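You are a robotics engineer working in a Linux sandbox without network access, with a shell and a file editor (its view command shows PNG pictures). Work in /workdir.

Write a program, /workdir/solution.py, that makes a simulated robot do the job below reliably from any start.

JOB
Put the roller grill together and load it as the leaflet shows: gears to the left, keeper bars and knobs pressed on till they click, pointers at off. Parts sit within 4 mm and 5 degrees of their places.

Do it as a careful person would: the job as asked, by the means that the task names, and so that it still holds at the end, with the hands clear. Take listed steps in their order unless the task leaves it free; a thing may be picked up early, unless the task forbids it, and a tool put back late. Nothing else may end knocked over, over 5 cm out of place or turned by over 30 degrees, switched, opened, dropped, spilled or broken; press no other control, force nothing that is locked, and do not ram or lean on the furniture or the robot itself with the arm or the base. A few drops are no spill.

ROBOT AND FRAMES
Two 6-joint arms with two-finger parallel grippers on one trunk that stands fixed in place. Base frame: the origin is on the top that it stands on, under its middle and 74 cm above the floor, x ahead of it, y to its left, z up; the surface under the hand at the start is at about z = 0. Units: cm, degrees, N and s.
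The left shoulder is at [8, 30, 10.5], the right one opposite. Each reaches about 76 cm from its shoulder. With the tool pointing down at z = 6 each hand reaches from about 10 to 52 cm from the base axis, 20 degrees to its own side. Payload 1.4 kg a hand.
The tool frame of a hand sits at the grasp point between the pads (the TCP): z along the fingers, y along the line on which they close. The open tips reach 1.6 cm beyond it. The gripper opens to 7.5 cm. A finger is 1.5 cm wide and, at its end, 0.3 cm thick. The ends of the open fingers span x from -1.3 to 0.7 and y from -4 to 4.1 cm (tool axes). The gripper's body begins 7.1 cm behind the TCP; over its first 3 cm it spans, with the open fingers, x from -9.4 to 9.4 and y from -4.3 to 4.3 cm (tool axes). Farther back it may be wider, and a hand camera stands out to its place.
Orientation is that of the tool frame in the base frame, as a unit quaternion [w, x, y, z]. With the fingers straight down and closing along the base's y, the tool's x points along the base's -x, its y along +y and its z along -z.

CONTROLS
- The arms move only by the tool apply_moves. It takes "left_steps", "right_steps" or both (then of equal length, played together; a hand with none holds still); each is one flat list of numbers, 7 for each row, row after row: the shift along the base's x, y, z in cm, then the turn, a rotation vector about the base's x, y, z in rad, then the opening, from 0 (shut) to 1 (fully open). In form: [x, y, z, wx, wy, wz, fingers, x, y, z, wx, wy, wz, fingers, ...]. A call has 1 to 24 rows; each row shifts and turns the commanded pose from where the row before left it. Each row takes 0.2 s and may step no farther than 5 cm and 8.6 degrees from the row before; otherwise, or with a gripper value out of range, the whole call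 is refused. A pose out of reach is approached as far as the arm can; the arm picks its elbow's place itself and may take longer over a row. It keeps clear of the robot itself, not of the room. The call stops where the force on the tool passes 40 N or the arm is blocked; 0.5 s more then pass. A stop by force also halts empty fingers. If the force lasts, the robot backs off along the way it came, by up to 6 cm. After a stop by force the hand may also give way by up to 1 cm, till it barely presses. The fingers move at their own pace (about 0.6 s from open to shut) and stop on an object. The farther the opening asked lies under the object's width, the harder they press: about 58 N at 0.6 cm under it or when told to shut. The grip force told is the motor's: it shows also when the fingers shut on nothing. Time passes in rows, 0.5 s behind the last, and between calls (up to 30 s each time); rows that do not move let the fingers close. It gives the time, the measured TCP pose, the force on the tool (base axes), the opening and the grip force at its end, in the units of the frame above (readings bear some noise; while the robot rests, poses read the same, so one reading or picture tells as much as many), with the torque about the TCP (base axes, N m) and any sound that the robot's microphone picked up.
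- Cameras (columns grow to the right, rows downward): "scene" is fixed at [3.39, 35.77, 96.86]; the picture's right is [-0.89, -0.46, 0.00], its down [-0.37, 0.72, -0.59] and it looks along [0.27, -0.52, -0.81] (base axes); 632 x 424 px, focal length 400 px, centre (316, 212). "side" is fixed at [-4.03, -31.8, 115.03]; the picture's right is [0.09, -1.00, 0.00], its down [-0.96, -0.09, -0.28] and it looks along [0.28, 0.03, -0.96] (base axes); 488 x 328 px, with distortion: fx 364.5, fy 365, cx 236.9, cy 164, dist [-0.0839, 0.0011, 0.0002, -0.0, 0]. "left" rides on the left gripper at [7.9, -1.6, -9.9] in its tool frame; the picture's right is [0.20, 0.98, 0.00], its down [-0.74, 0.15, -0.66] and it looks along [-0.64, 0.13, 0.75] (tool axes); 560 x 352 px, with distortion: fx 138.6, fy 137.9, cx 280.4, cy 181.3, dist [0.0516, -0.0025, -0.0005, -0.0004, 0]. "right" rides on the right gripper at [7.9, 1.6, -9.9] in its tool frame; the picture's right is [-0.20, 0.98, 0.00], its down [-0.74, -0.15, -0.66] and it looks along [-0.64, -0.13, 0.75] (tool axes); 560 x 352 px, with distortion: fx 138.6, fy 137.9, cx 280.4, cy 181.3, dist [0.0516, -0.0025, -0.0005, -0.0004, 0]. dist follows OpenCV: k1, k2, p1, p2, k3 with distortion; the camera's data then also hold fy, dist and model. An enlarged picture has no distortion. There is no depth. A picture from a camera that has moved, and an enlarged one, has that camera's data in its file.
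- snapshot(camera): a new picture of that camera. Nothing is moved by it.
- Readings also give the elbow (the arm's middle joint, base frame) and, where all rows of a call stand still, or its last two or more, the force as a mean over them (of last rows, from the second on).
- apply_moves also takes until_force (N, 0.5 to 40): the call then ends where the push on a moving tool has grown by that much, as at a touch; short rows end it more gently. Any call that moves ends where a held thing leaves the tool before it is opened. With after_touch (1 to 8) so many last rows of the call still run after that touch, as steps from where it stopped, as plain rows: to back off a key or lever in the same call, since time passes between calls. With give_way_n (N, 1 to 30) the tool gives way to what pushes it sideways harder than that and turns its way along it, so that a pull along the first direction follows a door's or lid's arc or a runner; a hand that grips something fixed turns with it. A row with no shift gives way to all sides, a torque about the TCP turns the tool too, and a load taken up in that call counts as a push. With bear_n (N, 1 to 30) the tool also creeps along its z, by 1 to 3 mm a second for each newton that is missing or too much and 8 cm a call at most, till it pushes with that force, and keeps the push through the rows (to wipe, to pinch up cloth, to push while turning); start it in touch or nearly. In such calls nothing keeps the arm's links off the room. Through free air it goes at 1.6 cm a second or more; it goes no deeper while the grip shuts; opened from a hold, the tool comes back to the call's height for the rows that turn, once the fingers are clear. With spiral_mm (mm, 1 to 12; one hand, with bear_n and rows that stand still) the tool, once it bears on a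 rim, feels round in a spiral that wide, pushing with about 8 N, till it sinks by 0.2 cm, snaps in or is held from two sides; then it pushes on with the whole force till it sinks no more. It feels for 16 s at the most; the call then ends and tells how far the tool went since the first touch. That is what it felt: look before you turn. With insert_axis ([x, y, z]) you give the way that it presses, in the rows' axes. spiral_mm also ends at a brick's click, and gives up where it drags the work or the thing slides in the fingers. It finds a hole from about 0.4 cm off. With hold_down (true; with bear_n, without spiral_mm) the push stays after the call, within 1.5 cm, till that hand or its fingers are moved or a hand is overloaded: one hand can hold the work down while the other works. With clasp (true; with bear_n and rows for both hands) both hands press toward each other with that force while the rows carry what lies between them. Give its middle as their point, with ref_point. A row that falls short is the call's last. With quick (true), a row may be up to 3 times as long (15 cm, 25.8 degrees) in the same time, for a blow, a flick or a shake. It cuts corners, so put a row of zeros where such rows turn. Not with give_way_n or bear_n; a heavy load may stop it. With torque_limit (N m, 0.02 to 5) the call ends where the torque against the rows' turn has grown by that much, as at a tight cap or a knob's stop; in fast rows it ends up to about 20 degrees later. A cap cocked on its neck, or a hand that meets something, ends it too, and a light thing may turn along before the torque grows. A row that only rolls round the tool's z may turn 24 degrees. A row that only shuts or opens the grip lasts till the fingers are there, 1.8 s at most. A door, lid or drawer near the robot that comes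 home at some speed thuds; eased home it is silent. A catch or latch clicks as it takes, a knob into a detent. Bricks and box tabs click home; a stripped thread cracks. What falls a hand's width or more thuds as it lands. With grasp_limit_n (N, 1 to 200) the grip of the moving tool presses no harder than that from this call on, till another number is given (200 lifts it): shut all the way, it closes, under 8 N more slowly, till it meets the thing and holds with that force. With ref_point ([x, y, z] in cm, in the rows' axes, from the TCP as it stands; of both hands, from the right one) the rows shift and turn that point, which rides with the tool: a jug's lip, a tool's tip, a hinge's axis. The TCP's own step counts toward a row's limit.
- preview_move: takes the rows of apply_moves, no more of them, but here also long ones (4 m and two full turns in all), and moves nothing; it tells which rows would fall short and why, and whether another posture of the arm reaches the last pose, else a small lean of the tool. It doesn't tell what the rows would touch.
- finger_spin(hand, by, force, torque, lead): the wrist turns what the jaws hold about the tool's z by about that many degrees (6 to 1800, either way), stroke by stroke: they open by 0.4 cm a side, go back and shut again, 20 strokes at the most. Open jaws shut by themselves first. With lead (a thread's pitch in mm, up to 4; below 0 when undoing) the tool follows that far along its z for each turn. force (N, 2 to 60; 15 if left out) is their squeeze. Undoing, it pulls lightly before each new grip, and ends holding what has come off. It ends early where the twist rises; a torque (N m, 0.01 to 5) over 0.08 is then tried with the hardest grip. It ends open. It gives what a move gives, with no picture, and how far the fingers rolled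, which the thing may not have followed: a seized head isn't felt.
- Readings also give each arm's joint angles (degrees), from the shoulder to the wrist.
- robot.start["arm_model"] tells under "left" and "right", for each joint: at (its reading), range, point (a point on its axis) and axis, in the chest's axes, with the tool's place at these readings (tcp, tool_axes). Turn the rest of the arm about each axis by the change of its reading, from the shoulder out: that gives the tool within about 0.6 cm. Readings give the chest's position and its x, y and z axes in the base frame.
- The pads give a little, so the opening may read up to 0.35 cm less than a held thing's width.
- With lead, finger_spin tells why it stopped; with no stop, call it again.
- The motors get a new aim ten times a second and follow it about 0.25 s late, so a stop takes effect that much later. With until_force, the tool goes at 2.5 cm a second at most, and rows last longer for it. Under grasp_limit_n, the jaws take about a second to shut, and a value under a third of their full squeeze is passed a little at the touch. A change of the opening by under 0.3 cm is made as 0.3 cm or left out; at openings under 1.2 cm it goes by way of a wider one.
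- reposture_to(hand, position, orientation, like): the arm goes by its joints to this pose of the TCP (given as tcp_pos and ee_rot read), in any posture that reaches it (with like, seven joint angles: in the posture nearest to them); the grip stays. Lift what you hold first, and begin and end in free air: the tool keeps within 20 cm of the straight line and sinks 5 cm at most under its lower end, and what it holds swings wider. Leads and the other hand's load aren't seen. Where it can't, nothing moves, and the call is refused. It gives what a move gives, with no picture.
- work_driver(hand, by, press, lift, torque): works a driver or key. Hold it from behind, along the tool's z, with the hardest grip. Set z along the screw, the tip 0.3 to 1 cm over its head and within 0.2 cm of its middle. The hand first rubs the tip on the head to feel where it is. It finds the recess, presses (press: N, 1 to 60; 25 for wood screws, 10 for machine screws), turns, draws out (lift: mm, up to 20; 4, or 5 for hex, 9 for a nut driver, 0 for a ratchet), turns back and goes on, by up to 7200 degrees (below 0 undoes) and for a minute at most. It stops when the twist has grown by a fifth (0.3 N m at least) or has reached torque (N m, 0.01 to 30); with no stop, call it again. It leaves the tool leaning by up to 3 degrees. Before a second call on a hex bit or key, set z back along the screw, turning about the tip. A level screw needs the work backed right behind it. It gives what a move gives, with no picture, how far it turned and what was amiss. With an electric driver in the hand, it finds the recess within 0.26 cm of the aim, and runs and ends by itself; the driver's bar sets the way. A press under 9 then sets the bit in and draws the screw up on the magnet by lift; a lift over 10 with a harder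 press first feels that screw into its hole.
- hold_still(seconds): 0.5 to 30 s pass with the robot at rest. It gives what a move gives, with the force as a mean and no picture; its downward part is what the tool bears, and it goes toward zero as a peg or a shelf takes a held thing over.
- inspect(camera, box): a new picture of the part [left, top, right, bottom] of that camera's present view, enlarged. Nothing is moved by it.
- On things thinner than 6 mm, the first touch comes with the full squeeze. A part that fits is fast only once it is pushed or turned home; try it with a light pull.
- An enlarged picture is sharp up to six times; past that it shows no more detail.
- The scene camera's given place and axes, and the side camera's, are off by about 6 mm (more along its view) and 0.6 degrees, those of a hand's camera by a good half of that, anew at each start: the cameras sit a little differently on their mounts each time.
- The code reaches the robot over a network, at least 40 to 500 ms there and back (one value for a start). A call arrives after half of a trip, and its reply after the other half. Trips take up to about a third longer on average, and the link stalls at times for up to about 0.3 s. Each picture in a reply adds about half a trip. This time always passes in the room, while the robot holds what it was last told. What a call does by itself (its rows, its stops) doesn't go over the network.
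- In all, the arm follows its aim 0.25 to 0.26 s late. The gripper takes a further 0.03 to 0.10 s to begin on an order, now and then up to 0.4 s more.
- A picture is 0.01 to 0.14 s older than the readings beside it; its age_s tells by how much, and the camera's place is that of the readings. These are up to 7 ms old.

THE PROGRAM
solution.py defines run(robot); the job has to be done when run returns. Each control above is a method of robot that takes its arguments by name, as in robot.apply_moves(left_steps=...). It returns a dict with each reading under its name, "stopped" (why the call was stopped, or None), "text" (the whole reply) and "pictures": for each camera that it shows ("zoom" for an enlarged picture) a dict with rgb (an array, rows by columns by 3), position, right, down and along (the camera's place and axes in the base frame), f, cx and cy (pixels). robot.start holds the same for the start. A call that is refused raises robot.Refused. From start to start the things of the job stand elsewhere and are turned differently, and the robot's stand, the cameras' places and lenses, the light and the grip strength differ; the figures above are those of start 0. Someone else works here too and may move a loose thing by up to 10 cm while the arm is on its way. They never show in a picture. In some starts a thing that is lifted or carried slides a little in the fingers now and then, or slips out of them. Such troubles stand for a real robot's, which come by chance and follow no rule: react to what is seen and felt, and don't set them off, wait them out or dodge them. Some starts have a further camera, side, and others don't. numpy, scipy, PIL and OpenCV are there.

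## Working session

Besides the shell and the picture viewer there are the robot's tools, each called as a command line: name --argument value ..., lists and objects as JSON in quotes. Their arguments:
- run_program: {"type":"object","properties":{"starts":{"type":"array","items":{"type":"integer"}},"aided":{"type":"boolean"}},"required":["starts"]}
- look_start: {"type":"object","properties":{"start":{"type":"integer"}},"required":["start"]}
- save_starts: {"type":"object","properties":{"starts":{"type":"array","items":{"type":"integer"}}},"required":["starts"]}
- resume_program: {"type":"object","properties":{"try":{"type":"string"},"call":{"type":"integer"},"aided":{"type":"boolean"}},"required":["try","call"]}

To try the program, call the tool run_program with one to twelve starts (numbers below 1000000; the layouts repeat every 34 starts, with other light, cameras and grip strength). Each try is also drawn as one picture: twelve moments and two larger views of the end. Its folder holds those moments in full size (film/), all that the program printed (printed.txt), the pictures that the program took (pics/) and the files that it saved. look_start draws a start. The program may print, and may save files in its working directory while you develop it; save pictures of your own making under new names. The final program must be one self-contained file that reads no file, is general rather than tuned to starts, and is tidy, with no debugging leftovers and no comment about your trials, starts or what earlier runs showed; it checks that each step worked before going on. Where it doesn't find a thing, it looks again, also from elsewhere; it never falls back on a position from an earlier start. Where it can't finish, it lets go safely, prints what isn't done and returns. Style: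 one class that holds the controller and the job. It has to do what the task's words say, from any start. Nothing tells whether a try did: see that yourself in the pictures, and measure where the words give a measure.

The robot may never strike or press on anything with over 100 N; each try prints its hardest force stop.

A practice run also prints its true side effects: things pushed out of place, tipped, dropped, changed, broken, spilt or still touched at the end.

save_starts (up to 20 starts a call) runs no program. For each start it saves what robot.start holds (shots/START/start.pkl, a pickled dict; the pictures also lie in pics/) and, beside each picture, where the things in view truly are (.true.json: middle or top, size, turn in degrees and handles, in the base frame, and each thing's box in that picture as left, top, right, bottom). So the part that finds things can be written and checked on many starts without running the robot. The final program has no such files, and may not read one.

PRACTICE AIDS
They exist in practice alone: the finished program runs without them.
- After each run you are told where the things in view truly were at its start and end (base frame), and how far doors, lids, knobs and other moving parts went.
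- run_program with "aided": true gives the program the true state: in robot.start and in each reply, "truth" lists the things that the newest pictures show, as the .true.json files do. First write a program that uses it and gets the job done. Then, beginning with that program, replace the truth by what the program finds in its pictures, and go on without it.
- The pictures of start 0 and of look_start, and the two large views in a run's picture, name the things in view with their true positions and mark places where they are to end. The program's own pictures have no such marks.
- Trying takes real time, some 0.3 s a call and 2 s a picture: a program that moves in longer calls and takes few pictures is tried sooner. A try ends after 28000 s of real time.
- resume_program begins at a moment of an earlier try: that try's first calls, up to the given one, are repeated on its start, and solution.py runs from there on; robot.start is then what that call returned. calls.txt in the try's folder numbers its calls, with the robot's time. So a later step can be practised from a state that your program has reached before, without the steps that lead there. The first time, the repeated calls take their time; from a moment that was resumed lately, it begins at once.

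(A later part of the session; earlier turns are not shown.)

```bash
cd /workdir && cat src/b_shapes.py | sed -n 60,226p; cat dev.py; cat ll.sh lg.sh
```

```text
    grasps = make_grasps((0, 0, 0), range(0, 360, 15), pitches, [(0, cost)], sink)
    return [(tool, cost + max(tool[1, 0] / length(tool[:2, 0]) + 0.5, 0) * (0.5 + 6 * length(tool[:2, 2]) ** 2)) for tool, cost in grasps]


def bratwurst_solids():
    caps = [(end * (5.6 + 1.1 * np.sin(a)), 1.07 * np.cos(a)) for end in (-1, 1) for a in np.radians([0, 20, 40, 60, 80])]
    return [(lathe(caps, 0), REDDISH)]


def finger_solids(width):
    """The two blades of a gripper that is open by this width, in its tool frame."""
    tip = box((-0.8, 0.7), (0.03, 0.28), (1.45,))
    neck = box((-2.4, 0.7), (0.04, 0.54), (-0.6,))
    root = box((-6.5, 0.7), (0.36, 2.46), (-5.35,))
    return [((np.vstack(piece) + Y * width / 2) * (1, side, 1), DARK) for side in (-1, 1) for piece in ((tip, neck), (neck, root))]


def gripper_solids(width):
    body = [box((-9.4, 0.8), (-width / 2 - 2.7, width / 2 + 2.7), (-7.3, -5.35)), box((-9.4, 0.4), (-5.2, 5.2), (-10, -7.3)),
            lathe([(-22, 3), (-10, 3)], at=(-4.4, 0, 0), sides=8)]
    return finger_solids(width) + [(points, DARK) for points in body]


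def along(axis, half, count):
    return np.linspace(-half, half, count)[:, None] * axis


def make_grasps(centre, yaws, pitches, offsets, sink):
    """Ways to hold a thing near a point, each as (tool pose in its frame, cost).

    The fingers close along y turned by a yaw and lean about that line by a pitch. Their tips reach sink below
    the centre. The offsets, each with its cost, move the grasp towards the hand camera's side.
    """
    grasps = []
    for yaw, pitch, (offset, cost) in itertools.product(np.radians(yaws), np.radians(pitches), offsets):
        tips = carry(spins(Y, np.pi - pitch), [(-0.8, 0, 1.5), (0.7, 0, 1.5), (-0.05, 0, 1.5)])
        shift = (-offset - tips[2, 0] / 2, 0, -sink - tips[:, 2].min())
        grasps.append((pose(centre, yaw * Z) @ pose(shift, (np.pi - pitch) * Y), cost + (pitch / 0.7) ** 2))
    return grasps


def pan_wall_grasps():
    walls = (((-9.05, 0.9, 0), 90), ((9.05, 0.9, 0), 90), ((0, 10.3, 0), 0))
    return [grasp for centre, yaw in walls
            for grasp in make_grasps(centre, (yaw, yaw + 180), (-15, 0, 15, 30), [(0, 2), (4, 3), (-4, 3)], 0.55)]


def make_kind(name, solids, spacing, blocks, grasps=(), makeshifts=(), **more):
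    """A kind of thing. Beside its shape, its grasps and the blocks that stand for it as an obstacle, it has:

    makeshifts: further grasps, which serve only to move it about on the table;
    height, raised, lean: how high its middle lies over the table, how much higher on a stand, and how unevenly;
    flips, round: the turns that leave it the same, and whether any turn about its x axis does;
    turns: the turns that are hard to tell apart from afar; sure: the score of a fit that shows it for sure;
    fallen: its shapes where it has fallen over; toned: whether its tone still tells it apart in a hand; balls: what stands for it there;
    width, gap, play: how wide it is between the fingers, and how much wider they open to take it and to let it go;
    seats, stops: its places in the grill, and the offsets from them at which it is lined up on the way in;
    drop: how far over its seat it is let go; clicks: whether it is pressed home; slack: how far off its seat it may end.
    """
    usual = dict(height=0.0, raised=0.0, lean=0.01, flips=spins(Z, [0]), turns=spins(Z, [0]), round=False, sure=0.73,
                 fallen=[], toned=True, squeeze=200, gap=1.5, play=1.0, seats=[None], drop=0.0, clicks=False, slack=0.45)
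    every = [*grasps, *makeshifts]
    return Record(name=name, shape=make_shape(solids, spacing), blocks=blocks, grasps=np.array([tool for tool, _ in every]),
                  costs=np.array([cost for _, cost in every]), barred=np.repeat([0, np.inf], [len(grasps), len(makeshifts)]),
                  **{**usual, **more})


PITCHES = (-30, -20, -10, 0, 8, 16, 24, 32, 39, 45)
BOTH_WAYS = spins(Z, [0, np.pi])
GRILL = make_kind(
    "grill", grill_solids(), 0.4,
    [block((-14.8, 14.8), (-10.5, 10.5), (0, FLOOR)), block((-14.8, -5.8), (-10.5, 10.5), (0, WALL_TOP)),
     block((13.4, 14.8), (-10.5, 10.5), (0, WALL_TOP)), block((-5.8, 13.4), (9.85, 10.5), (0, 5)),
     *[block((x, x), (y, y), (WALL_TOP, 10.8), 0.3) for x, y in (*SHAFTS, *itertools.product(WALLS, (-9.3, 9.3)))]])
LEAFLET = make_kind(
    "leaflet", [(box((-21.2, 21.2), (0, 0.1), (0, 30)), BRIGHT)], 1.0,
    [block((-21.2, 21.2), (-0.3, 0.6), (0, 30)), block((-12, 12), (0, 16), (0, 30))])
REST = make_kind(
    "roller rest", [(box((-7.5, 7.5), (-12, 12), (-0.35, 0.35)), WOODEN)], 0.4,
    [block((-7.5, 7.5), (-12, 12), (-0.35, 0.35)), *[block((x - 0.7, x + 0.7), (-11.8, 11.8), (0, 2.45)) for x in (-6, 6)]],
    height=0.35, flips=BOTH_WAYS, sure=0.58)
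BOARD = make_kind(
    "sausage board", [(box((-6, 6), (-9, 9), (-0.3, 0.3)), BRIGHT)], 0.4,
    [block((-6, 6), (-9, 9), (-0.3, 0.3)), *[block((x - 0.5, x + 0.5), (-9, 9), (0, 1.9)) for x in (-4, 4)]],
    height=0.3, flips=BOTH_WAYS, sure=0.58)
PAN = make_kind(
    "drip pan", pan_solids(), 0.4, [block((-9.15, 9.15), (-8.6, 10.4), (-1.2, 0.8)), block((-2.2, 2.2), (-10.4, -8.6), (-1.2, 1.2))],
    make_grasps((0, -9.43, 0), (0, 180), (-10, -5, 0, 5, 10, 20, 30, 40), [(0, 0), (1.2, 0.2), (-1.2, 0.2)], 0.6),
    pan_wall_grasps(), height=1.2, sure=0.75, width=2.0, play=1.6, drop=0.3, slack=0.3,
    balls=beads(np.vstack([box(np.linspace(-8.2, 8.2, 5), np.linspace(-7.6, 9.4, 5), [-0.2]), [(0, -9.5, 0)]]), 0.95),
    seats=pose([(BAY_MIDDLE, -0.87, FLOOR + 1.2)]), stops=[(0, -1.2, 9), (0, -1.2, 4.5), (0, -1.2, 0.7), (0, 0, 0.15)])
ROLLER = make_kind(
    "roller", roller_solids(), 0.3, [block((-8.2, 8.4), (0, 0), (0, 0), 1.31)],
    make_grasps((0, 0, 0), (0, 180), PITCHES, [(2, 0), (3.5, 0.6), (0, 1.5)], 0.85),
    make_grasps((0, 0, 0), (0, 180), PITCHES[3:], [(6, 4), (-6, 4)], 0.85),
    height=1.4, raised=1.3, turns=BOTH_WAYS, round=True, sure=0.68, width=2.6, play=0.6,
    balls=np.vstack([beads(along(X, 7.9, 9), 1.31), beads(along(X, 10.5, 2), 0.35)]),
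    seats=pose([(BAY_MIDDLE, k * PITCH, 7.7) for k in (2, 1, 0, -1, -2)]), stops=[(0, 0, 4.15)])
KEEPER = make_kind(
    "keeper bar", keeper_solids(), 0.3, [block((-0.8, 0.8), (-10.5, 10.5), (-0.7, 0.7))],
    make_grasps((0, 0, 0), (90, -90), PITCHES, [(2, 0), (4, 0.8), (0, 1.5)], 0.35),
    make_grasps((0, 0, 0), (90, -90), PITCHES[3:], [(7, 4), (-7, 4)], 0.35),
    height=0.7, flips=BOTH_WAYS, sure=0.74, width=1.6, clicks=True,
    fallen=[make_shape([(carry(spins(Y, np.pi / 2), points), tone) for points, tone in keeper_solids()])],
    balls=beads(along(Y, 9.9, 13), 0.7), seats=pose([(x, 0, WALL_TOP + 0.7) for x in WALLS]), stops=[(0, 0, 1.35)])
KNOB = make_kind(
    "knob", knob_solids(), 0.15, [block((0, 0), (0, 0), (-0.6, -0.4), 1.57)],
    knob_grasps(PITCHES[2:], 0, 0.5),
    [(tool @ spins(X, roll * DEGREE), cost) for roll in (-20, -10, 10, 20) for tool, cost in knob_grasps(PITCHES[-2:], 4, 0.4)],
    height=1.0, turns=spins(Z, np.radians(range(0, 360, 20))), sure=0.7, toned=False, width=3.1, clicks=True,
    balls=beads(box((-0.4, 0.4), (-0.4, 0.4), [0]), 1.0), seats=pose([(x, y, PANEL_TOP + 0.96) for x, y in SHAFTS]),
    stops=[(0, 0, 1.25)])
BRATWURST = make_kind(
    "bratwurst", bratwurst_solids(), 0.3, [block((-5.6, 5.6), (0, 0), (0, 0), 1.1)],
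    make_grasps((0, 0, 0), (0, 180), PITCHES, [(0, 0), (1.5, 0.8), (-1.5, 1), (3, 4), (-3, 4)], 0.55),
    height=1.1, raised=1.0, lean=0.05, flips=BOTH_WAYS, round=True, sure=0.77, toned=False, squeeze=4,
    width=2.2, gap=0.9, play=0.8, drop=0.35, slack=0.3,
    balls=beads(along(X, 5.6, 7), 1.1), seats=pose([(BAY_MIDDLE, k * PITCH, 9.3) for k in (1.5, 0.5, -0.5, -1.5)]), stops=[(0, 0, 1)])
PARTS = [PAN, ROLLER, KEEPER, KNOB, BRATWURST]
STANDS = [REST, BOARD]
RACKS = [(ROLLER, along(Y, 9.6, 5)), (BRATWURST, along(Y, 6.6, 4))]
FINGERS = make_kind("fingers", finger_solids(FULL_WIDTH), 0.3, [])
FEET = [block((2, 10), (y - 10, y + 10), (0, 2)) for y in (-30, 30)]
ROOM = [block((75, 99), (-200, 200), (0, 200)), block((-3, -3), (0, 0), (0, 60), 6), block((0, 0), (0, 0), (0, 9), 5.7)]


def make_thing(kind, place, score=1.0):
    """A thing in the room, with the score of its latest sighting. Once it is in the grill, seat is its pose there."""
    return Record(kind=kind, pose=place, score=score, seat=None)


def bounds(kind, place, margin):
    """The corners of a box around a thing, with a margin at its sides."""
    return carry(place, kind.shape.corners + np.sign(kind.shape.corners) * (margin, margin, min(margin, 1)))


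def overlap(first, second):
    """Whether two things would fill the same space."""
    if any(thing.kind.name in (REST.name, BOARD.name) for thing in (first, second)):
        return False
    return any(distance(carry(inverse(a.pose) @ b.pose, b.kind.balls[:, :3]), a.kind.blocks).min() < 0.6
               for a, b in ((first, second), (second, first)))


def offset(kind, place, goal):
    """The shift and the turn by which a thing misses a goal, as far as they make a difference."""
    return min((twist(inverse(goal) @ place @ flip) * (1, 1, 1, not kind.round, 1, 1) for flip in kind.flips),
               key=lambda numbers: abs(numbers[5]))


def flattened(place):
    return pose(place[:3, 3], heading(place) * Z)


def levelled(kind, place):
    """The pose without a round thing's idle turn about its own axis, or without a flat thing's slight, unreal tilt."""
    if kind.round:
        side = unit(np.cross(Z, place[:3, 0]))
        return frame(place[:3, 3], np.c_[place[:3, 0], side, np.cross(place[:3, 0], side)])
    return flattened(place) if place[2, 2] > np.cos(2.5 * DEGREE) else place


def alike(kind):
    """The turns that leave a thing looking the same."""
    return (kind.flips[:, None] @ spins(X, np.radians(range(-60, 61, 10) if kind.round else [0]))).reshape(-1, 4, 4)



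# ================= development only
import pickle, time, traceback
np.set_printoptions(precision=2,suppress=True,linewidth=190)
LOG=open('log.txt','w'); T0=time.process_time(); SHOTS=[]; DRIVES=[]; COUNT=[0]
NAMES={'roller grill':GRILL,'drip pan':PAN,'steel roller':ROLLER,'keeper bar':KEEPER,'dial knob':KNOB,'bratwurst':BRATWURST}
ALL=(*NAMES.values(),LEAFLET,FINGERS,REST,BOARD)
def fmt(a):
    if isinstance(a,np.ndarray): return '['+' '.join(f'{x:.2f}'.rstrip('0').rstrip('.') for x in a.ravel())+']'
    return f'{a:.2f}' if isinstance(a,float) else str(a)
def say(*a): print(f'[{COUNT[0]}]',*map(fmt,a),file=LOG,flush=True)
def brief(T): t=twist(T); return np.r_[t[:3],np.degrees(t[3:]).round(1)]
def deg(t): return np.r_[t[:3],np.degrees(t[3:]).round(1)]
def xyz(T): return np.r_[T[:3,3].round(1),round(np.degrees(heading(T)))]
def name_of(shape): return next((q.name for q in ALL for s in [q.shape,*q.fallen] if s.corners is shape.corners),None)
def true_pose(t):
    c=np.array(t['centre'],float)
    if t['name']=='roller grill': c[2]=0
    return pose(c,Z*np.radians(t['yaw']))
class Tap:
    def __init__(s,r): s.r=r; s.start=r.start; s.Refused=r.Refused; s.truth=r.start.get('truth')
    def __getattr__(s,n):
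        f=getattr(s.r,n)
        def g(**k):
            COUNT[0]+=1; r=f(**k)
            if r.get('truth'): s.truth=r['truth']
            if r.get('stopped'): say('STOP',r['stopped'][:130])
            for l in r['text'].split('\n'):
                if any(w in l for w in('out of reach','heard','fall short')): say('TEXT',l.replace('approached as far as the arm can','')[:150])
            return r
        return g
class Dev(GrillBuilder):
    gauge=np.eye(4); quiet=False
    def attempt(self,step,*a):
        ok=super().attempt(step,*a)
        if not ok: say('SETBACK in',step.__name__,':',self.trouble,'@',' '.join(f.name for f in traceback.extract_tb(self.trouble.__traceback__)[2:] if f.name not in('require','attempt'))[:90])
        return ok
    def calibrate(self):
        super().calibrate()
        for o in self.state[:30].reshape(2,15): say('cal',np.degrees(o[:6]),o[6:9],o[12:])
        say('GRILL',xyz(self.grill.pose))
        if self.robot.truth:
            g=[t for t in self.robot.truth if t['name']=='roller grill']
            if g: self.gauge=self.grill.pose@inverse(true_pose(g[0])); say('gauge',brief(self.gauge))
    def picture(self,arm,points):
        v=super().picture(arm,points); v.id=len(SHOTS); v.call=COUNT[0]
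        SHOTS.append(dict(png=cv2.imencode('.png',(v.colours-25).astype(np.uint8))[1],eye=v.eye,f=v.f,centre=v.centre,hand=arm.hand,width=arm.width,arm=arm.name,angles=arm.angles,readings=arm.readings,offsets=arm.offsets,mount=arm.mount,gauge=self.gauge,truth=self.robot.truth,fits=[],tag='',call=COUNT[0],things=[(t.kind.name,t.pose,t.seat) for t in self.things]))
        return v
    def best_fit(self,view,shape,guess,doubt,screens,*a,**k):
        r=super().best_fit(view,shape,guess,doubt,screens,*a,**k); name=name_of(shape)
        if not self.quiet or r.score>0.66:
            SHOTS[view.id]['fits'].append(dict(name=name,guess=guess,doubt=doubt,pose=r.pose,score=r.score,share=r.share,screens=[(name_of(s),p,g) for s,p,g in screens]))
        if not self.quiet: say(f' v{view.id} {name[:6]} {r.score:.2f}/{r.share:.2f}',brief(inverse(guess)@r.pose))
        return r
    def seek_astray(self,kind):
        self.quiet=True
        try: super().seek_astray(kind); [s.update(tag='astray',spot=self.focus,kind=kind.name) for s in SHOTS[-3:]]; say(f'astray v{len(SHOTS)-1}',self.focus.round(),*[f'{fmt(brief(t.pose))}{t.score:.2f}' for t in self.loose(kind)])
        finally: self.quiet=False
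    def survey(self,spot,kinds):
        self.quiet=True
        try: super().survey(spot,kinds); SHOTS[-1].update(tag='survey',spot=spot); say(f'survey v{len(SHOTS)-1}',spot.round(),'missing',[self.missing(k) for k in PARTS+STANDS])
        finally: self.quiet=False
    def search(self,*a,**k):
        super().search(*a,**k); say('FOUND',*[f'{t.kind.name[:4]}{fmt(xyz(t.pose))}{t.score:.2f}' for t in self.loose(*PARTS,*STANDS)])
    def sight_loose(self,arm,thing,first):
        self.quiet=first; before=thing.pose
        try: super().sight_loose(arm,thing,first)
        finally:
            self.quiet=False
            if first: say(f' v{len(SHOTS)-1} first',[round(float(f['score']),2) for f in SHOTS[-1]['fits']][-9:],brief(inverse(before)@thing.pose))
    def find_grill(self):
        before=self.grill.pose; super().find_grill(); say('GRILL moved',brief(inverse(before)@self.grill.pose))
    def plan(self,things,seat):
        p=super().plan(things,seat); say('PLAN',p.thing.kind.name,p.arm.name,float(p.totals.min()),xyz(p.thing.pose),*(() if p.spot is None else ('relay',xyz(p.spot)))); return p
    def steer(self,arm,grip,goal,tol,tries):
        n=COUNT[0]; super().steer(arm,grip,goal,tol,tries); say(f'  steer {COUNT[0]-n}/{tol}',brief(inverse(goal)@arm.hand@grip),'z',arm.hand[2,3],'F',np.round(self.reply[arm.name+'_contact_force']),'lag',np.degrees(arm.aim-arm.readings).round(1),*(('q',np.degrees(arm.readings).round()) if COUNT[0]-n==tries else ()))
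    def drive(self,arm,path):
        q0,a0,l0=arm.readings,arm.aim,arm.lags.copy(); super().drive(arm,path)
        DRIVES.append(np.r_[COUNT[0],arm is self.arms[1],bool(arm.load),len(path),q0,a0,path[-1]-arm.offsets,arm.readings,arm.aim,path[max(len(path)-3,0)]-arm.offsets,l0.ravel()])
    def bear(self,arm,point,force):
        ok=super().bear(arm,point,force); say('  bear',force,ok,'z',arm.hand[2,3],'F',np.round(self.reply[arm.name+'_contact_force'])); return ok
    def set_fingers(self,arm,o,force=200):
        super().set_fingers(arm,o,force); say('  fingers',float(o),'->',arm.width,self.reply[arm.name+'_grip_force'])
    def sight_seat(self,arm,seat,first=False):
        e=super().sight_seat(arm,seat,first); say(' seat',deg(e)); return e
    def sight_placed(self,arm,thing,seat):
        super().sight_placed(arm,thing,seat); say('CHECK',thing.kind.name,deg(offset(thing.kind,thing.pose,self.grill.pose@seat)))
    def settle(self,arm):
        q=arm.readings; super().settle(arm); say('SETTLE',np.degrees(arm.readings-q),self.reply['text'][:80].replace('\n','|'))
    def allowed(self,arm,curve):
        ok=super().allowed(arm,curve)
        if not ok: say('NOTALLOWED')
        return ok
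    def mount(self,arm,seat):
        say('MOUNT'); return super().mount(arm,seat)
def run(robot):
    c=Dev(Tap(robot))
    import cProfile; prof=cProfile.Profile()
    try: prof.runcall(c.work)
    except Exception: say(traceback.format_exc()); print('CRASH')
    finally:
        prof.dump_stats('prof.out'); np.save('drives.npy',DRIVES); pickle.dump(SHOTS,open('shots.pkl','wb')); say('END',c.reply['time'],'cpu',time.process_time()-T0)
#!/bin/bash
# ll.sh RUN from to [grep] : log lines by call number
awk -v a=$2 -v b=$3 '{n=substr($1,2,length($1)-2)+0} n>=a&&n<=b' /workdir/runs/$1/log.txt | grep -e "${4:-.}" | cut -c1-140
#!/bin/bash
# lg.sh RUN : overview of events
grep -h "SETBACK\|STOP\|TEXT\|GRILL\|CHECK\|PLAN\|END\|Error" /workdir/runs/$1/log.txt | cut -c1-${2:-150}
```

```bash
cd /workdir && ./ll.sh 043_start371 225 300 | cut -c1-190 | grep -v "^\[[0-9]*\] *\(drive\|send\)" | head -70
```

```text
[226]   steer 2/0.13 [0.01 -0.04 -0.09 -0.8 1 0.1] z 6.68 F [0 -0 -2] lag [-0 -1.4 0.5 -1.9 2 -0.5] q [-42 -8 35 62 -1 44]
[227]   steer 1/0.13 [-0.05 -0.06 0.04 -0.1 -0 0.1] z 5.92 F [0 -2 -1] lag [0.4 -1.3 0.8 -2.1 -0.1 1.1]
[228]   steer 1/0.13 [-0.05 -0.03 -0.06 -1 0.9 0] z 5.24 F [-0 0 -0] lag [0.4 0.7 0.6 -1.9 -0.2 1.1]
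[229]   steer 1/0.09 [-0.07 -0.01 0.04 -0.2 0.1 -0.1] z 4.45 F [2 -2 -1] lag [0.2 -1.4 1 -2.4 -0.1 0.8]
[230]  v47 drip p 0.76/0.74 [-0.04 -0.08 -0.02 -0.3 0.6 -0.1]
[230]  v47 drip p 0.77/0.73 [-0.04 -0.09 0 -0.4 0.6 -0.2]
[230]  v47 grill 0.75/0.17 [0.06 0.01 -0.05 -0.3 0.2 -0.2]
[230]  seat [-0.17 -1.26 1.15 0.3 0.5 -0.1]
[234]   steer 4/0.09 [0.22 0.07 0.21 1.1 -0.8 -0.3] z 4.35 F [1 -2 -1] lag [0.3 -0.9 0.3 -1.7 -0.1 1.1] q [-42 -8 41 54 -2 45]
[235]  v48 drip p 0.72/0.74 [0.02 -0.07 -0.04 -0.3 0 -0.1]
[235]  v48 drip p 0.71/0.74 [0.02 -0.07 -0.04 -0.3 0 -0.1]
[235]  v48 grill 0.72/0.17 [0.08 0.13 -0.04 -0 0.2 0]
[235]  seat [0.13 -1.26 1.27 1.1 -1 -0.3]
[236]   steer 1/0.09 [-0.05 0.01 -0.04 0.7 -0.2 0] z 4.13 F [-0 0 -1] lag [0.2 0.6 0.3 -1.7 2 -0.6]
[237]  v49 drip p 0.72/0.54 [-0.01 -0.07 -0.04 -0.4 0.2 0.1]
[237]  v49 drip p 0.72/0.57 [-0 -0.09 -0.03 -0.4 0.2 0]
[237]  v49 grill 0.74/0.16 [-0.11 0.09 -0.04 0.3 0.3 0.3]
[237]  seat [0.01 -1.28 1.05 0.4 -0.2 0]
[239]   steer 2/0.13 [-0.27 0.03 -0.1 0.5 -0 0.3] z 3.74 F [-0 -1 -3] lag [0.2 -1.2 -1.2 -2.1 1.9 -0.7] q [-40 -6 41 53 -2 46]
[241]   steer 2/0.09 [0.06 0.04 0.07 0.3 -0.5 0] z 3.66 F [0 -0 -3] lag [0.5 -1.2 -1.4 -2.2 -0.2 1.2]
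[242]  v50 drip p 0.72/0.51 [-0.03 -0.09 -0.06 -0.4 -0.2 -0.2]
[242]  v50 drip p 0.73/0.59 [-0.02 -0.1 -0.06 -0.4 -0.3 -0.3]
[242]  v50 grill 0.75/0.15 [0.02 -0.07 0.02 0.1 -0.1 0]
[242]  seat [0.03 0.09 0.5 0.2 -0.6 -0.3]
[243]   steer 1/0.15 [-0.01 0.04 0.05 -0.1 -0.6 0.1] z 3.55 F [-1 1 -1] lag [0.5 0.9 -1.4 -2.1 -0.3 -0.5]
[244]  v51 drip p 0.73/0.58 [0.05 -0.08 -0.09 -0.4 0.1 0]
[244]  v51 drip p 0.73/0.64 [0.05 -0.08 -0.09 -0.4 0.1 0]
[244]  v51 grill 0.75/0.15 [-0.1 -0.07 -0.02 0 0.4 0.3]
[244]  seat [0.09 0.11 0.38 -0 -0.8 0.1]
[245]   fingers 3.60 -> 3.55 0.10
[247]  v52 grill 0.75/0.51 [-0.02 -0.12 -0.01 -0 -0.3 -0.4]
[247]  v52 drip p 0.84/0.84 [0.29 0.23 0.04 1.3 -0.6 0.8]
[247] CHECK drip pan [0.29 0.23 0.04 1.3 -0.6 0.8]
[250]  v53 grill 0.76/0.54 [0.03 0.14 0.04 0.2 -0.3 0.4]
[250]  v53 drip p 0.83/0.84 [0.32 0.34 -0.03 0.5 -0.3 -0.2]
[250] CHECK drip pan [0.32 0.34 -0.03 0.5 -0.3 -0.2]
[253]  v54 grill 0.81/0.86 [0.07 0.06 0.02 -0.1 -0 -0.1]
[253] GRILL moved [0.13 -0.09 -0.04 -0.2 0.3 -0.4]
[258]  v55 grill 0.74/0.43 [-0.11 -0.34 0.07 -0.2 0 0.4]
[258]  v55 drip p 0.83/0.74 [0.23 0.4 0 -0 -0.3 0]
[258] CHECK drip pan [0.23 0.4 0 -0 -0.3 0]
[261]  v56 grill 0.78/0.45 [0.25 0.19 0.07 0 -0.1 -0.7]
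[261]  v56 drip p 0.83/0.40 [-0.1 0.32 0.01 0.1 0.1 0.7]
[261] CHECK drip pan [-0.1 0.32 0.01 0.1 0.1 0.7]
[261] SETBACK in bring : the drip pan doesn't sit in its place @ confirm
[266]  v57 grill 0.76/0.98 [-0.01 -0.05 0.03 -0.2 -0.2 0.1]
[266] GRILL moved [-0.23 0.18 -0.07 -0 0.1 0.4]
[273] survey v58 [19 -5 0] missing [0, 1, 0, 0, 0, 0, 0]
[278] survey v59 [18 -21 0] missing [0, 1, 0, 0, 0, 0, 0]
[281] survey v60 [47 -15 0] missing [0, 1, 0, 0, 0, 0, 0]
[289] survey v61 [55 61 0] missing [0, 1, 0, 0, 0, 0, 0]
[292] survey v62 [25 50 0] missing [0, 1, 0, 0, 0, 0, 0]
[297] survey v63 [17 24 0] missing [0, 1, 0, 0, 0, 0, 0]
[300] survey v64 [50 17 0] missing [0, 1, 0, 0, 0, 0, 0]
[300] FOUND roll[37 52.4 2.9 -80]0.82 roll[27.8 50.5 3 -80]0.82 roll[32.3 51.5 2.9 -80]0.81 knob[61.1 61.8 0.9 130]0.82 keep[33.6 -31.1 0.9 
[300] PLAN drip pan left 1.29 [33.9 17.4 2.5 -86]
```

```bash
cd /workdir && ./ll.sh 043_start371 490 800 "survey\|FOUND\|PLAN\|SETBACK\|astray\|first\|NOTALL" | cut -c1-130; echo; ./ll.sh 043_start371 1015 1050
```

```text
[504] SETBACK in bring : it can't be found @ fetch approach plan plan
[511] survey v112 [37 52 0] missing [0, 1, 0, 0, 0, 0, 0]
[518] survey v113 [24 -24 0] missing [0, 1, 0, 0, 0, 0, 0]
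[521] survey v114 [55 -11 0] missing [0, 1, 0, 0, 0, 0, 0]
[528] survey v115 [47 59 0] missing [0, 1, 0, 0, 0, 0, 0]
[531] survey v116 [30 59 0] missing [0, 1, 0, 0, 0, 0, 0]
[534] survey v117 [29 18 0] missing [0, 1, 0, 0, 0, 0, 0]
[537] survey v118 [55 15 0] missing [0, 1, 0, 0, 0, 0, 0]
[537] FOUND knob[61 62 0.9 130]0.83 keep[31.4 -21.5 1.1 92]0.85 keep[33.8 -31.3 0.8 120]0.84 knob[63.4 55.7 1 -180]0.80 brat[55.6 
[546] astray v121 [37 52 0]
[546] SETBACK in bring : it can't be found @ fetch approach plan plan
[555] survey v123 [37 52 0] missing [0, 1, 0, 0, 0, 0, 0]
[562] survey v124 [17 -19 0] missing [0, 1, 0, 0, 0, 0, 0]
[565] survey v125 [44 -14 0] missing [0, 1, 0, 0, 0, 0, 0]
[571] survey v126 [56 48 0] missing [0, 1, 0, 0, 0, 0, 0]
[574] survey v127 [25 56 0] missing [0, 1, 0, 0, 0, 0, 0]
[577] survey v128 [19 25 0] missing [0, 0, 0, 0, 0, 0, 0]
[577] FOUND knob[61 62 0.9 130]0.83 keep[31.4 -21.5 1.1 92]0.85 knob[63.4 55.7 1 -179]0.81 keep[33.8 -31.3 0.8 120]0.84 brat[55.6 
[577] PLAN roller left 0.37 [-4.9 17 2.6 -89]
[582]  v129 first [] [0 0 0 0 0 0]
[582] SETBACK in bring : the roller isn't where it was seen @ fetch approach sight_loose sight_loose
[590] survey v131 [-5 17 0] missing [0, 1, 0, 0, 0, 0, 0]
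[596] survey v132 [26 -18 0] missing [0, 1, 0, 0, 0, 0, 0]
[599] survey v133 [51 -9 0] missing [0, 1, 0, 0, 0, 0, 0]
[606] survey v134 [52 52 0] missing [0, 1, 0, 0, 0, 0, 0]
[609] survey v135 [25 51 0] missing [0, 1, 0, 0, 0, 0, 0]
[614] survey v136 [15 24 0] missing [0, 1, 0, 0, 0, 0, 0]
[618] survey v137 [47 15 0] missing [0, 1, 0, 0, 0, 0, 0]
[618] FOUND knob[61.3 61.7 1 127]0.84 keep[31.4 -21.5 1.1 92]0.85 knob[63.4 55.7 1 -179]0.81 keep[33.8 -31.3 0.8 120]0.84 brat[55.
[631] astray v140 [-5 17 0]
[631] SETBACK in bring : it can't be found @ fetch approach plan plan
[638] survey v142 [-5 17 0] missing [0, 1, 0, 0, 0, 0, 0]
[644] survey v143 [25 -12 0] missing [0, 1, 0, 0, 0, 0, 0]
[649] survey v144 [45 -10 0] missing [0, 1, 0, 0, 0, 0, 0]
[657] survey v145 [48 60 0] missing [0, 1, 0, 0, 0, 0, 0]
[660] survey v146 [21 57 0] missing [0, 1, 0, 0, 0, 0, 0]
[665] survey v147 [28 25 0] missing [0, 1, 0, 0, 0, 0, 0]
[669] survey v148 [46 16 0] missing [0, 1, 0, 0, 0, 0, 0]
[669] FOUND knob[61.3 61.7 1 127]0.84 keep[31.4 -21.5 1.1 92]0.85 knob[63.4 55.7 1 -179]0.81 keep[33.7 -31 0.9 119]0.85 brat[55.6 
[679] astray v151 [-5 17 0]
[679] SETBACK in bring : it can't be found @ fetch approach plan plan
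[688] survey v153 [-5 17 0] missing [0, 1, 0, 0, 0, 0, 0]
[696] survey v154 [21 -9 0] missing [0, 1, 0, 0, 0, 0, 0]
[699] survey v155 [58 -23 0] missing [0, 1, 0, 0, 0, 0, 0]
[706] survey v156 [48 57 0] missing [0, 1, 0, 0, 0, 0, 0]
[709] survey v157 [28 53 0] missing [0, 1, 0, 0, 0, 0, 0]
[712] survey v158 [16 24 0] missing [0, 1, 0, 0, 0, 0, 0]
[715] survey v159 [52 18 0] missing [0, 1, 0, 0, 0, 0, 0]
[715] FOUND knob[61.3 61.7 1 127]0.84 keep[31.4 -21.5 1.1 92]0.85 knob[63.4 55.7 1 -179]0.81 keep[33.7 -31 0.9 119]0.85 brat[55.4 
[722] SETBACK in look_from_above : there is no free way for the left arm @ travel
[731] astray v162 [-5 17 0]
[731] SETBACK in bring : it can't be found @ fetch approach plan plan
[742] survey v164 [-5 17 0] missing [0, 1, 0, 0, 0, 0, 0]
[749] survey v165 [15 -21 0] missing [0, 1, 0, 0, 0, 0, 0]
[753] survey v166 [45 -23 0] missing [0, 1, 0, 0, 0, 0, 0]
[760] survey v167 [58 53 0] missing [0, 1, 0, 0, 0, 0, 0]
[763] survey v168 [27 61 0] missing [0, 0, 0, 0, 0, 0, 0]
[763] FOUND knob[61.3 61.7 1 127]0.84 keep[31.4 -21.5 1.1 92]0.85 knob[63.4 55.7 1 -179]0.81 keep[33.7 -31 0.9 119]0.85 brat[55.4 
[763] PLAN roller left 1.23 [7.3 46 2.1 -36]
[766] NOTALLOWED
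[766] PLAN roller left 1.57 [7.3 46 2.1 -36]
[770] NOTALLOWED
[770] PLAN roller left 3.51 [7.3 46 2.1 -36]
[775]  v169 first [0.68, 0.69, 0.68] [-0.2 -0.3 -0.56 0 0.3 -1.6]
[775] PLAN roller left 4.33 [7 45.8 1.6 -37]
[778] NOTALLOWED
[778] PLAN roller left 5.19 [7 45.8 1.6 -37]
[783] NOTALLOWED
[783] PLAN roller left 5.58 [7 45.8 1.6 -37]
[786] NOTALLOWED
[786] PLAN roller left 6.24 [7 45.8 1.6 -37]
[790]  v170 first [0.77] [0.42 -0.18 0.11 0 0.3 -0.1]

[1015]  v216 knob 0.83/0.59 [0.01 -0.01 -0.01 0 -0.2 -0.1]
[1015]  v215 grill 0.71/0.48 [0.12 -0.01 -0 0.1 -0.1 -0.1]
[1015]  seat [0.01 -0 0.08 -1.5 0.5 -0.5]
[1016]   fingers 4.10 -> 4.06 0.00
[1017]   fingers 4.10 -> 4.06 0.00
[1022]  v217 grill 0.74/0.44 [-0.05 0.06 -0.04 -0 0.1 -0.1]
[1023]  v218 knob 0.83/0.90 [0.03 -0.04 0.44 -0 0.2 -0.3]
[1023] CHECK knob [0.03 -0.04 0.44 -0 0.2 -0.3]
[1023] PLAN knob left 12.92 [62.8 56 1.2 -179] relay [17 -4.2 1 101]
[1028]  v219 first [0.68, 0.68, 0.7, 0.7, 0.71, 0.71, 0.7, 0.74, 0.77] [-0.45 0.35 0.05 0 0 -2.7]
[1028] PLAN knob left 13.94 [63.3 55.6 1.3 178] relay [17 -4.2 1 118]
[1034]  v220 first [0.67, 0.66, 0.68, 0.69, 0.71, 0.71, 0.7, 0.73, 0.75] [-0.11 -0.23 0.36 0 0 -3.5]
[1035]   steer 1/0.4 [0.35 0.04 0.05 -0 0.5 -0.3] z 5.78 F [-5 -4 -2] lag [0.7 2.3 -2.7 2.1 -1.4 1.4]
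[1036]  v221 knob 0.68/1.00 [0.32 0.03 -0.4 -0 -0.3 1.6]
[1036]  v221 knob 0.68/1.00 [0.16 -0.01 0.06 -0.5 -0.6 3.4]
[1036]  v221 knob 0.68/1.00 [-0.03 0 -0.01 -0.4 -0.5 0.1]
[1037]   steer 1/0.2 [0.06 -0.04 0.15 0.1 0.3 -0.1] z 3.89 F [5 3 1] lag [0.1 -2.1 0.4 -1.2 0.8 -0.8]
[1038] STOP stopped in row 3 (left hand): the force on the tool passed its limit at 40 N (the readings are from after the stop); the command
[1039] SETTLE [0.1 0 -0.1 0 0 0] time: 2153.6|left_tcp_pos: [61.67, 55.33, 1.54]|left_ee_rot: [0.365, -0.004, 0.9
[1040] SETTLE [0 0 0 0 0 0] time: 2154.5|left_tcp_pos: [61.67, 55.33, 1.54]|left_ee_rot: [0.365, -0.004, 0.9
[1040] SETBACK in bring : the left arm met something @ fetch grasp steer steer drive drive
[1045]  v222 grill 0.70/0.93 [0.16 -0.09 0.09 0.3 -0.2 -0.1]
[1045] GRILL moved [0.12 -0.15 0.04 0 -0.1 -0.3]
[1048] survey v223 [63 56 0] missing [0, 0, 0, 0, 0, 0, 0]
[1048] FOUND knob[62.9 55.9 1.3 180]0.81 brat[55.4 -28 1.2 29]0.86 brat[53.4 -2.8 1.6 -1]0.85 brat[52.9 -11.8 1.4 -1]0.85 brat[64.1 -5.5 0.9
[1048] PLAN knob left 15.57 [62.9 55.9 1.3 180] relay [17 -4.2 1 100]
```

```bash
cd /workdir && ./ll.sh 043_start369 585 790 | grep -v "^\[[0-9]*\]  v[0-9]* \(knob\|grill\) 0\.[6-9]" | cut -c1-135 | head -120
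```

```text
[585] GRILL moved [0.02 0.17 0.03 0.4 0.5 0.5]
[585] MOUNT
[593]  seat [-0.25 -0.34 5.95 4.3 5.2 0.6]
[594]   steer 1/0.25 [0.15 0.04 0.11 -0.1 0 -0.2] z 14.50 F [-3 5 -2] lag [-0.6 0.9 0.1 0.8 -0.7 -0.7]
[596]  seat [0.08 -0.03 2.1 -0.7 0.3 -0.6]
[597]   steer 1/0.13 [0.04 0.1 0.04 -1 -0.1 -0.2] z 14.13 F [-2 4 -2] lag [-0.5 0.3 1.2 0.1 1 -0.8]
[601]   steer 4/0.09 [-0.09 0.1 -0.24 0.1 -0.7 -0] z 13.42 F [3 -2 1] lag [0.3 -2.8 2.2 2.9 -1.1 -0.7] q [-56 42 -43 53 12 -18]
[603]  seat [0.05 0.38 1.01 0.2 -0.3 0.3]
[607]   steer 4/0.09 [0.21 -0.21 -0.23 -1.1 -0.5 0] z 13.44 F [2 -1 0] lag [0.2 -2.8 2.1 1.5 1.3 -0.7] q [-56 42 -43 54 12 -17]
[609]  seat [0.29 -0.11 1.05 -0.9 -0.5 -0.2]
[613]   steer 4/0.09 [0.06 -0.33 -0.05 -1 0 0.3] z 13.59 F [1 -2 -0] lag [0.1 -2.9 1.6 -2.7 1 -0.6] q [-55 42 -42 54 13 -18]
[615]  seat [0.16 -0.28 1.14 -1.1 0 0.3]
[619]   steer 4/0.09 [0.1 -0.31 -0.22 -1.3 0.1 0.1] z 13.45 F [-1 2 -1] lag [0.1 0.4 1.5 0.3 1.1 -0.9] q [-55 42 -42 54 13 -17]
[621]  seat [0.04 -0.29 1.22 -1.2 0.2 0.1]
[625]   steer 4/0.09 [-0.05 0.16 0.01 -0 0.3 0.2] z 13.56 F [-0 1 -1] lag [0.1 0.5 1.6 -2.2 -0.5 -0.6] q [-55 42 -42 53 12 -18]
[627]  seat [-0.14 0.06 1.33 -0.1 0.4 -0.1]
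[629]   steer 2/0.13 [-0.03 0.04 0.35 -0.3 0 0] z 13.27 F [-3 3 0] lag [0.1 1.1 1.6 0.4 -0.5 -0.8] q [-55 42 -42 53 12 -18]
[631]   steer 2/0.15 [-0.09 0.15 0.88 -0.5 -0.3 0.1] z 13.16 F [-4 6 4] lag [0.1 2.2 2.5 0.5 -0.5 -0.7] q [-55 43 -43 53 12 -18]
[632]   bear 8 True z 12.98 F [-3 4 9]
[633]   bear 13 True z 12.74 F [-2 4 14]
[634]   bear 18 True z 12.48 F [1 0 21]
[635]   bear 23 True z 11.83 F [-2 4 23]
[636] STOP stopped in row 4 (left hand): the arm was blocked; the commanded pose is now the measured one
[637] SETTLE [0.1 -0.1 0 -0.2 0.2 0] time: 1208.3|left_tcp_pos: [39.15, -14.53, 14.57]|left_ee_rot: [0.307, 0.274, 0.
[638] SETTLE [0.1 0 0 0 0 0] time: 1209.4|left_tcp_pos: [39.16, -14.53, 14.57]|left_ee_rot: [0.307, 0.274, 0.
[638]   bear 27 False z 13.34 F [-2 3 -2]
[639]   bear 0 True z 13.87 F [-1 2 0]
[639] SETBACK in mount : the knob didn't click @ mount press
[646] GRILL moved [-0.01 0.24 -0.22 -0.6 0.6 -0.4]
[646] MOUNT
[653]  seat [-0.05 0.23 5.96 3.3 1.5 -0]
[655]   steer 2/0.25 [0.05 -0.01 0.02 -0.3 0.7 0.1] z 14.34 F [2 -3 1] lag [-0.5 -1.5 0.3 -1.4 1.1 0.7]
[657]  seat [-0.04 -0.11 1.97 -0.4 0.5 0.2]
[661]   steer 4/0.09 [0.04 0.02 -0.02 -1 -0.1 -0.1] z 13.61 F [1 -1 -0] lag [-0.4 -1.6 0.1 1 -0.7 0.6] q [-57 37 -32 44 16 -17]
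[663]  v145 grill 0.58/0.39 [0.06 0.09 0 0.1 -0.1 -0.1]
[663]  seat [0.06 0.02 1.23 -1.1 0.2 -0.2]
[665]   steer 2/0.13 [-0.43 0.02 0.27 -0.1 0.6 0.5] z 13.25 F [3 -5 2] lag [0.4 -2.2 1.6 -1.8 -1.5 0.6] q [-56 36 -30 41 16 -17]
[667]   steer 2/0.15 [-0.23 0.16 -0.11 -0.2 -0.5 0.1] z 12.26 F [-0 1 4] lag [0.3 1.9 0.8 2.7 -1.9 -0.5] q [-56 37 -29 40 15 -17]
[668]   bear 8 True z 11.97 F [-1 1 8]
[669] TEXT heard: snap
[669]   bear 13 True z 11.68 F [-1 0 17]
[670]   bear 0 True z 12.26 F [0 2 1]
[672]  v147 grill 0.59/0.37 [0.07 0.02 -0.07 0.1 -0.2 -0.1]
[672]  seat [-0.21 0.17 -0.07 -1.5 -1.3 -0.1]
[673]   fingers 4.10 -> 4.12 0.00
[674]   fingers 4.10 -> 4.12 0.10
[680] CHECK knob [0.11 -0.05 0.36 0.8 -0.1 10.9]
[684] CHECK knob [0.15 -0.02 0.3 0.6 -0.2 10.7]
[691] GRILL moved [-0.06 0.37 -0.34 -0 0.4 -0.6]
[698] CHECK knob [0.14 -0.06 0.34 0.9 -0 10.7]
[702] CHECK knob [0.06 -0.06 0.25 -0 -0.5 10.2]
[702] SETBACK in bring : the knob doesn't sit in its place @ confirm
[708] GRILL moved [0.16 0.19 0.03 -0.4 0 -0.2]
[714] survey v159 [48 25 0] missing [0, 0, 0, 0, 0, 0, 0]
[714] FOUND knob[40.5 -13.8 11.3 -173]0.80 brat[30.9 -57.9 1.2 131]0.86 brat[53.9 -54.3 1.4 156]0.86 brat[55.6 -37.9 1.4 10]0.85 brat[5
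[714] PLAN knob right 0.97 [40.5 -13.8 11.3 -173]
[721]  v160 first [0.84, 0.83, 0.83, 0.81, 0.74, 0.84] [0.32 0.49 -0.29 0 0 -4]
[721] PLAN knob right 0.95 [40.2 -14.3 11 -177]
[725]  v161 first [0.85, 0.82, 0.81, 0.74, 0.84] [-0.3 -0.15 -0.09 0 0 2.1]
[727]   steer 2/0.4 [0.46 -0.27 0.29 1.3 1.4 -0.1] z 15.09 F [3 1 0] lag [0.3 -2.2 1 1.1 -1.3 0.9] q [26 20 -17 75 -9 33]
[729]   steer 1/0.2 [0.03 0.04 -0.13 -0.3 -0.2 -0.2] z 13.99 F [3 2 1] lag [-0.3 -1.8 1.3 -1.6 1.1 -0.5]
[731]   steer 2/0.15 [-0.06 0.01 0.04 -0.3 -0 0.3] z 12.12 F [-0 -0 1] lag [-0.1 0.7 1.1 -1.3 1.2 0.6]
[732]   fingers 0.00 -> 3.00 57.20
[732] MOUNT
[733]   bear 0 True z 12.17 F [-1 -0 -0]
[735]  seat [0.1 0.01 0.12 0.3 -0.5 9.3]
[737]   steer 2/0.12 [0.06 0.03 -0.07 0.2 -0.2 -0.3] z 12.10 F [-2 0 -2] lag [0.2 0.7 -0.7 1.1 -1.4 1.6] q [26 19 -8 68 -10 41]
[739]  seat [0.12 -0.02 0.14 0 -0.3 -0.4]
[740]   fingers 4.10 -> 4.10 0.00
[741]   fingers 4.10 -> 4.10 0.00
[746] CHECK knob [0.13 0.05 0.33 -0.1 0.3 1.7]
[746] PLAN knob left 7.42 [61.5 25.8 1 -19] relay [11 11.4 1 -159]
[753]  v169 first [0.71, 0.71, 0.7, 0.71] [0.41 -0.15 -0.47 0 0 -4]
[753] PLAN knob left 7.31 [61.8 25.5 0.5 -23] relay [14 11.4 1 -123]
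[757]  v170 first [0.71, 0.71, 0.73, 0.71, 0.71] [0 0.36 -0.29 0 0 9.1]
[757] PLAN knob left 7.44 [61.9 25.8 0.2 -14] relay [11 11.4 1 -154]
[761]  v171 first [0.74, 0.73, 0.71, 0.71] [-0.04 -0.42 0.12 0 0 -7.5]
[763]   steer 2/0.4 [0.58 -0.04 0.36 -0.4 0.9 -0.3] z 4.27 F [4 0 0] lag [0.3 -2.2 0.1 -1.7 1.1 -0.7] q [-6 42 -24 36 0 1]
[764]  v172 knob 0.42/1.00 [-0.34 0.1 0.02 0.4 -0.2 -3.1]
[766]   steer 2/0.2 [-0.03 0.07 0.23 -1 1.1 -0.3] z 2.79 F [3 -0 0] lag [0.3 -2.5 -0.1 -1.1 0.7 -0.4]
[767] STOP stopped in row 3 (left hand): the force on the tool passed its limit at 40 N (the readings are from after the stop); the com
[768] SETTLE [-0.1 -0.1 0.1 -0.1 0 0] time: 1462.8|left_tcp_pos: [61.42, 24.91, 2.43]|left_ee_rot: [0.287, 0.049, 0.95
[769] SETTLE [0.1 0 0 0 -0.1 0.1] time: 1463.8|left_tcp_pos: [61.42, 24.91, 2.44]|left_ee_rot: [0.287, 0.049, 0.95
[769] SETBACK in bring : the left arm met something @ fetch grasp steer steer drive drive
[777] GRILL moved [0.29 -0.63 0.45 -0.1 -0.4 -0]
[783] survey v174 [62 26 0] missing [0, 0, 0, 0, 0, 0, 0]
[783] FOUND brat[30.9 -57.9 1.2 131]0.86 brat[53.9 -54.3 1.4 156]0.86 brat[55.6 -37.9 1.4 10]0.85 brat[53.9 -29.2 1.4 10]0.85 knob[61.4
[783] PLAN knob left 7.77 [61.4 25.7 0.1 -20] relay [11 11.4 1 -160]
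[788]  v175 first [0.8, 0.79, 0.78, 0.66, 0.67, 0.8, 0.8] [0.23 -0.15 0.46 0 0 -4.7]
[788] PLAN knob left 8.34 [61.6 25.5 0.6 -25] relay [11 11.4 1 -165]
```

```bash
cd /workdir && cat sv2.py | head -40; python sv2.py 4 1 043_start369:169,170,171,172,175 043_start371:219,220,221 && ./ll.sh 043_start369 783 830 | cut -c1-135 | head -30;  ./ll.sh 043_start371 1048 1080 | cut -c1-135 | head -20
```

```text
# sv2.py cols zoom run:id ...
exec(open('/workdir/load.py').read())
import functools
shots=functools.cache(shots); z=float(sys.argv[2]); ims=[]; labs=[]
for a in sys.argv[3:]:
  r,k=a.split(':'); S=shots('*'+r if '_' in r else sorted(glob.glob(f'/workdir/runs/*_start{r}'))[-1].split('/')[-1])
  for i in k.split(','):
    s=S[int(i)] if i[0]!='c' else [s for s in S if s['call']==int(i[1:])][0]
    v=view_of(s); im=cv2.resize(np.ascontiguousarray((v.colours-25).astype(np.uint8)[:,:,::-1]),None,fx=z,fy=z,interpolation=cv2.INTER_CUBIC if z>=1 else cv2.INTER_AREA); lab=f'{r}:{i}'
    for f in {f['name']:f for f in s['fits']}.values():
        sh=KINDS[f['name']]
        if f['name']=='grill': sh=joined(sh,[(KINDS[n],seat) for n,_,seat in s['things'] if seat is not None and n!='drip pan'])
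        overlay(v,sh,f['pose'],[(KINDS[n],p,g) for n,p,g in f['screens'] if n],im,(0,255,0) if f['name']=='grill' else (255,255,0),z); lab+=f" {f['name'][:4]} {f['score']:.2f}"
    ims.append(im); labs.append(lab)
montage(ims,'/workdir/m.png',int(sys.argv[1]),1,labs)
[783] survey v174 [62 26 0] missing [0, 0, 0, 0, 0, 0, 0]
[783] FOUND brat[30.9 -57.9 1.2 131]0.86 brat[53.9 -54.3 1.4 156]0.86 brat[55.6 -37.9 1.4 10]0.85 brat[53.9 -29.2 1.4 10]0.85 knob[61.4
[783] PLAN knob left 7.77 [61.4 25.7 0.1 -20] relay [11 11.4 1 -160]
[788]  v175 first [0.8, 0.79, 0.78, 0.66, 0.67, 0.8, 0.8] [0.23 -0.15 0.46 0 0 -4.7]
[788] PLAN knob left 8.34 [61.6 25.5 0.6 -25] relay [11 11.4 1 -165]
[792]  v176 first [0.74, 0.74, 0.77, 0.73, 0.73] [0.05 0.43 -0.13 0 0 5.3]
[793]   steer 1/0.4 [-0.16 0.04 -0.27 0 0.2 0.1] z 5.35 F [-6 1 -1] lag [0.5 1.2 0.1 0.4 1 -0.8]
[794]  v177 knob 0.70/1.00 [-0 0.06 -0.32 -0.4 0.5 -1.5]
[797]   steer 3/0.2 [-0.1 -0.02 0.06 -0.9 0.9 -0.1] z 3.24 F [-3 1 -2] lag [0.5 -1.3 -0.2 -0.8 0.9 -0.8]
[802]   steer 5/0.15 [0.12 0.06 -0.06 0 0.2 -0.1] z 1.54 F [-0 -1 -0] lag [0.5 -1.3 0.4 1 0.7 -0.7] q [-6 56 -44 51 6 -13]
[803]   fingers 0.00 -> 3.07 57.10
[805]  v178 knob 0.72/0.63 [-0.25 -0.17 0.37 0.1 -0.3 -0.3]
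[809]  v179 knob 0.79/0.63 [0.15 0.07 -0.09 0.2 0.4 -0.3]
[809]  v179 knob 0.80/0.62 [0.21 0.11 -0.13 0.2 0.2 0]
[810]   steer 1/0.3 [0.01 -0.08 -0.36 -0.8 -0.2 -0.1] z 2.74 F [0 -0 0] lag [0.4 0.2 1 -1.3 -0.8 0.4]
[812]   fingers 4.60 -> 4.54 0.10
[813] PLAN knob left 1.31 [10.9 11.5 1.5 -165]
[818]  v180 first [0.78, 0.78, 0.78, 0.8, 0.79] [-0.01 -0.04 0.01 0 0 -4.4]
[819]   steer 1/0.4 [0.05 -0.03 0.11 -0 -0.2 -0.1] z 5.96 F [-0 -2 1] lag [0.6 -0.7 1.1 -1.5 -0.8 0.8]
[820]  v181 knob 0.76/1.00 [-0.03 -0.03 0.12 0.2 -0.2 3.3]
[822]   steer 2/0.2 [-0.01 0.05 0.1 0.2 -0 0.1] z 4.39 F [-1 -1 0] lag [0.2 -0.7 0.9 -1.3 -0.8 0.4]
[823]   steer 1/0.15 [0.09 -0.07 0.04 0.3 0.1 0.2] z 2.67 F [-1 0 1] lag [0.4 0.4 0.9 -1 -0.6 0.3]
[824]   fingers 0.00 -> 2.99 56.80
[826]  v182 knob 0.76/0.78 [0 -0 -0.06 0.3 -1 0.4]
[826] MOUNT
[830]  v184 knob 0.71/0.78 [0.01 0 0.01 0.2 -0.9 0.3]
[830]  v184 knob 0.72/0.78 [0.01 -0 0.01 0.2 -1 0.4]
[830]  v183 grill 0.68/0.53 [0.06 -0.2 0.05 0.3 -0.4 0.4]
[830]  seat [0.41 0.27 6.48 3.3 4.3 -0.3]
[1048] survey v223 [63 56 0] missing [0, 0, 0, 0, 0, 0, 0]
[1048] FOUND knob[62.9 55.9 1.3 180]0.81 brat[55.4 -28 1.2 29]0.86 brat[53.4 -2.8 1.6 -1]0.85 brat[52.9 -11.8 1.4 -1]0.85 brat[64.1 -5.
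[1048] PLAN knob left 15.57 [62.9 55.9 1.3 180] relay [17 -4.2 1 100]
[1053]  v224 first [0.76, 0.69, 0.68, 0.7, 0.73, 0.7, 0.71, 0.7, 0.77] [-0.4 0.34 -0.07 0 0 -1.2]
[1053] PLAN knob left 24.90 [63.3 55.5 1.2 179] relay [17 -4.2 1 99]
[1058]  v225 first [0.68, 0.68, 0.71, 0.7, 0.74, 0.75, 0.74, 0.73, 0.77] [0.2 -0.32 -0.09 0 0 -2]
[1059]   steer 1/0.4 [0.2 -0.01 -0.21 0 0.3 -0.1] z 5.63 F [-6 -3 -1] lag [0.2 2 -1.6 1.5 -1 1]
[1060]  v226 knob 0.69/1.00 [0.36 -0.03 0.3 -0.2 0.2 -1.9]
[1060]  v226 knob 0.71/1.00 [0.04 0.01 0.01 -0.1 0.4 -2.1]
[1060]  v226 knob 0.71/1.00 [0.03 0.01 0.01 -0 0.2 -0.3]
[1061]   steer 1/0.2 [0.04 -0.14 -0.04 -0.1 0.3 -0.1] z 4.30 F [-1 -2 -0] lag [0.4 2.1 -1.6 1.3 -1.3 1.1]
[1065]   steer 4/0.15 [0.1 0.08 -0.01 1.3 0.2 0] z 2.55 F [2 2 0] lag [0.3 -2.1 -0.1 0.7 1 -1]
[1066]   fingers 0.00 -> 3.08 60.10
[1068]  v227 knob 0.71/0.71 [-0.24 0.21 0.07 -1.1 -0.6 -0.7]
[1072]  v228 knob 0.78/0.71 [-0.05 0.24 0.03 -1 0.6 -0.5]
[1072]  v228 knob 0.79/0.69 [-0.11 0.23 0.02 -1.2 1.2 -0.4]
[1073]   steer 1/0.3 [-0 0.21 -0.09 0.4 -0.3 -0.6] z 3.26 F [-0 -0 2] lag [0.3 1 1 -2.1 -0.7 0.7]
[1075]   fingers 4.60 -> 4.56 0.10
[1076] PLAN knob left 0.29 [17.2 -4.5 1.2 99]
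[1080]  v229 first [0.68, 0.67, 0.68, 0.66, 0.69, 0.67, 0.69, 0.67, 0.81] [-0.07 0.1 0.23 0 0 12]
```

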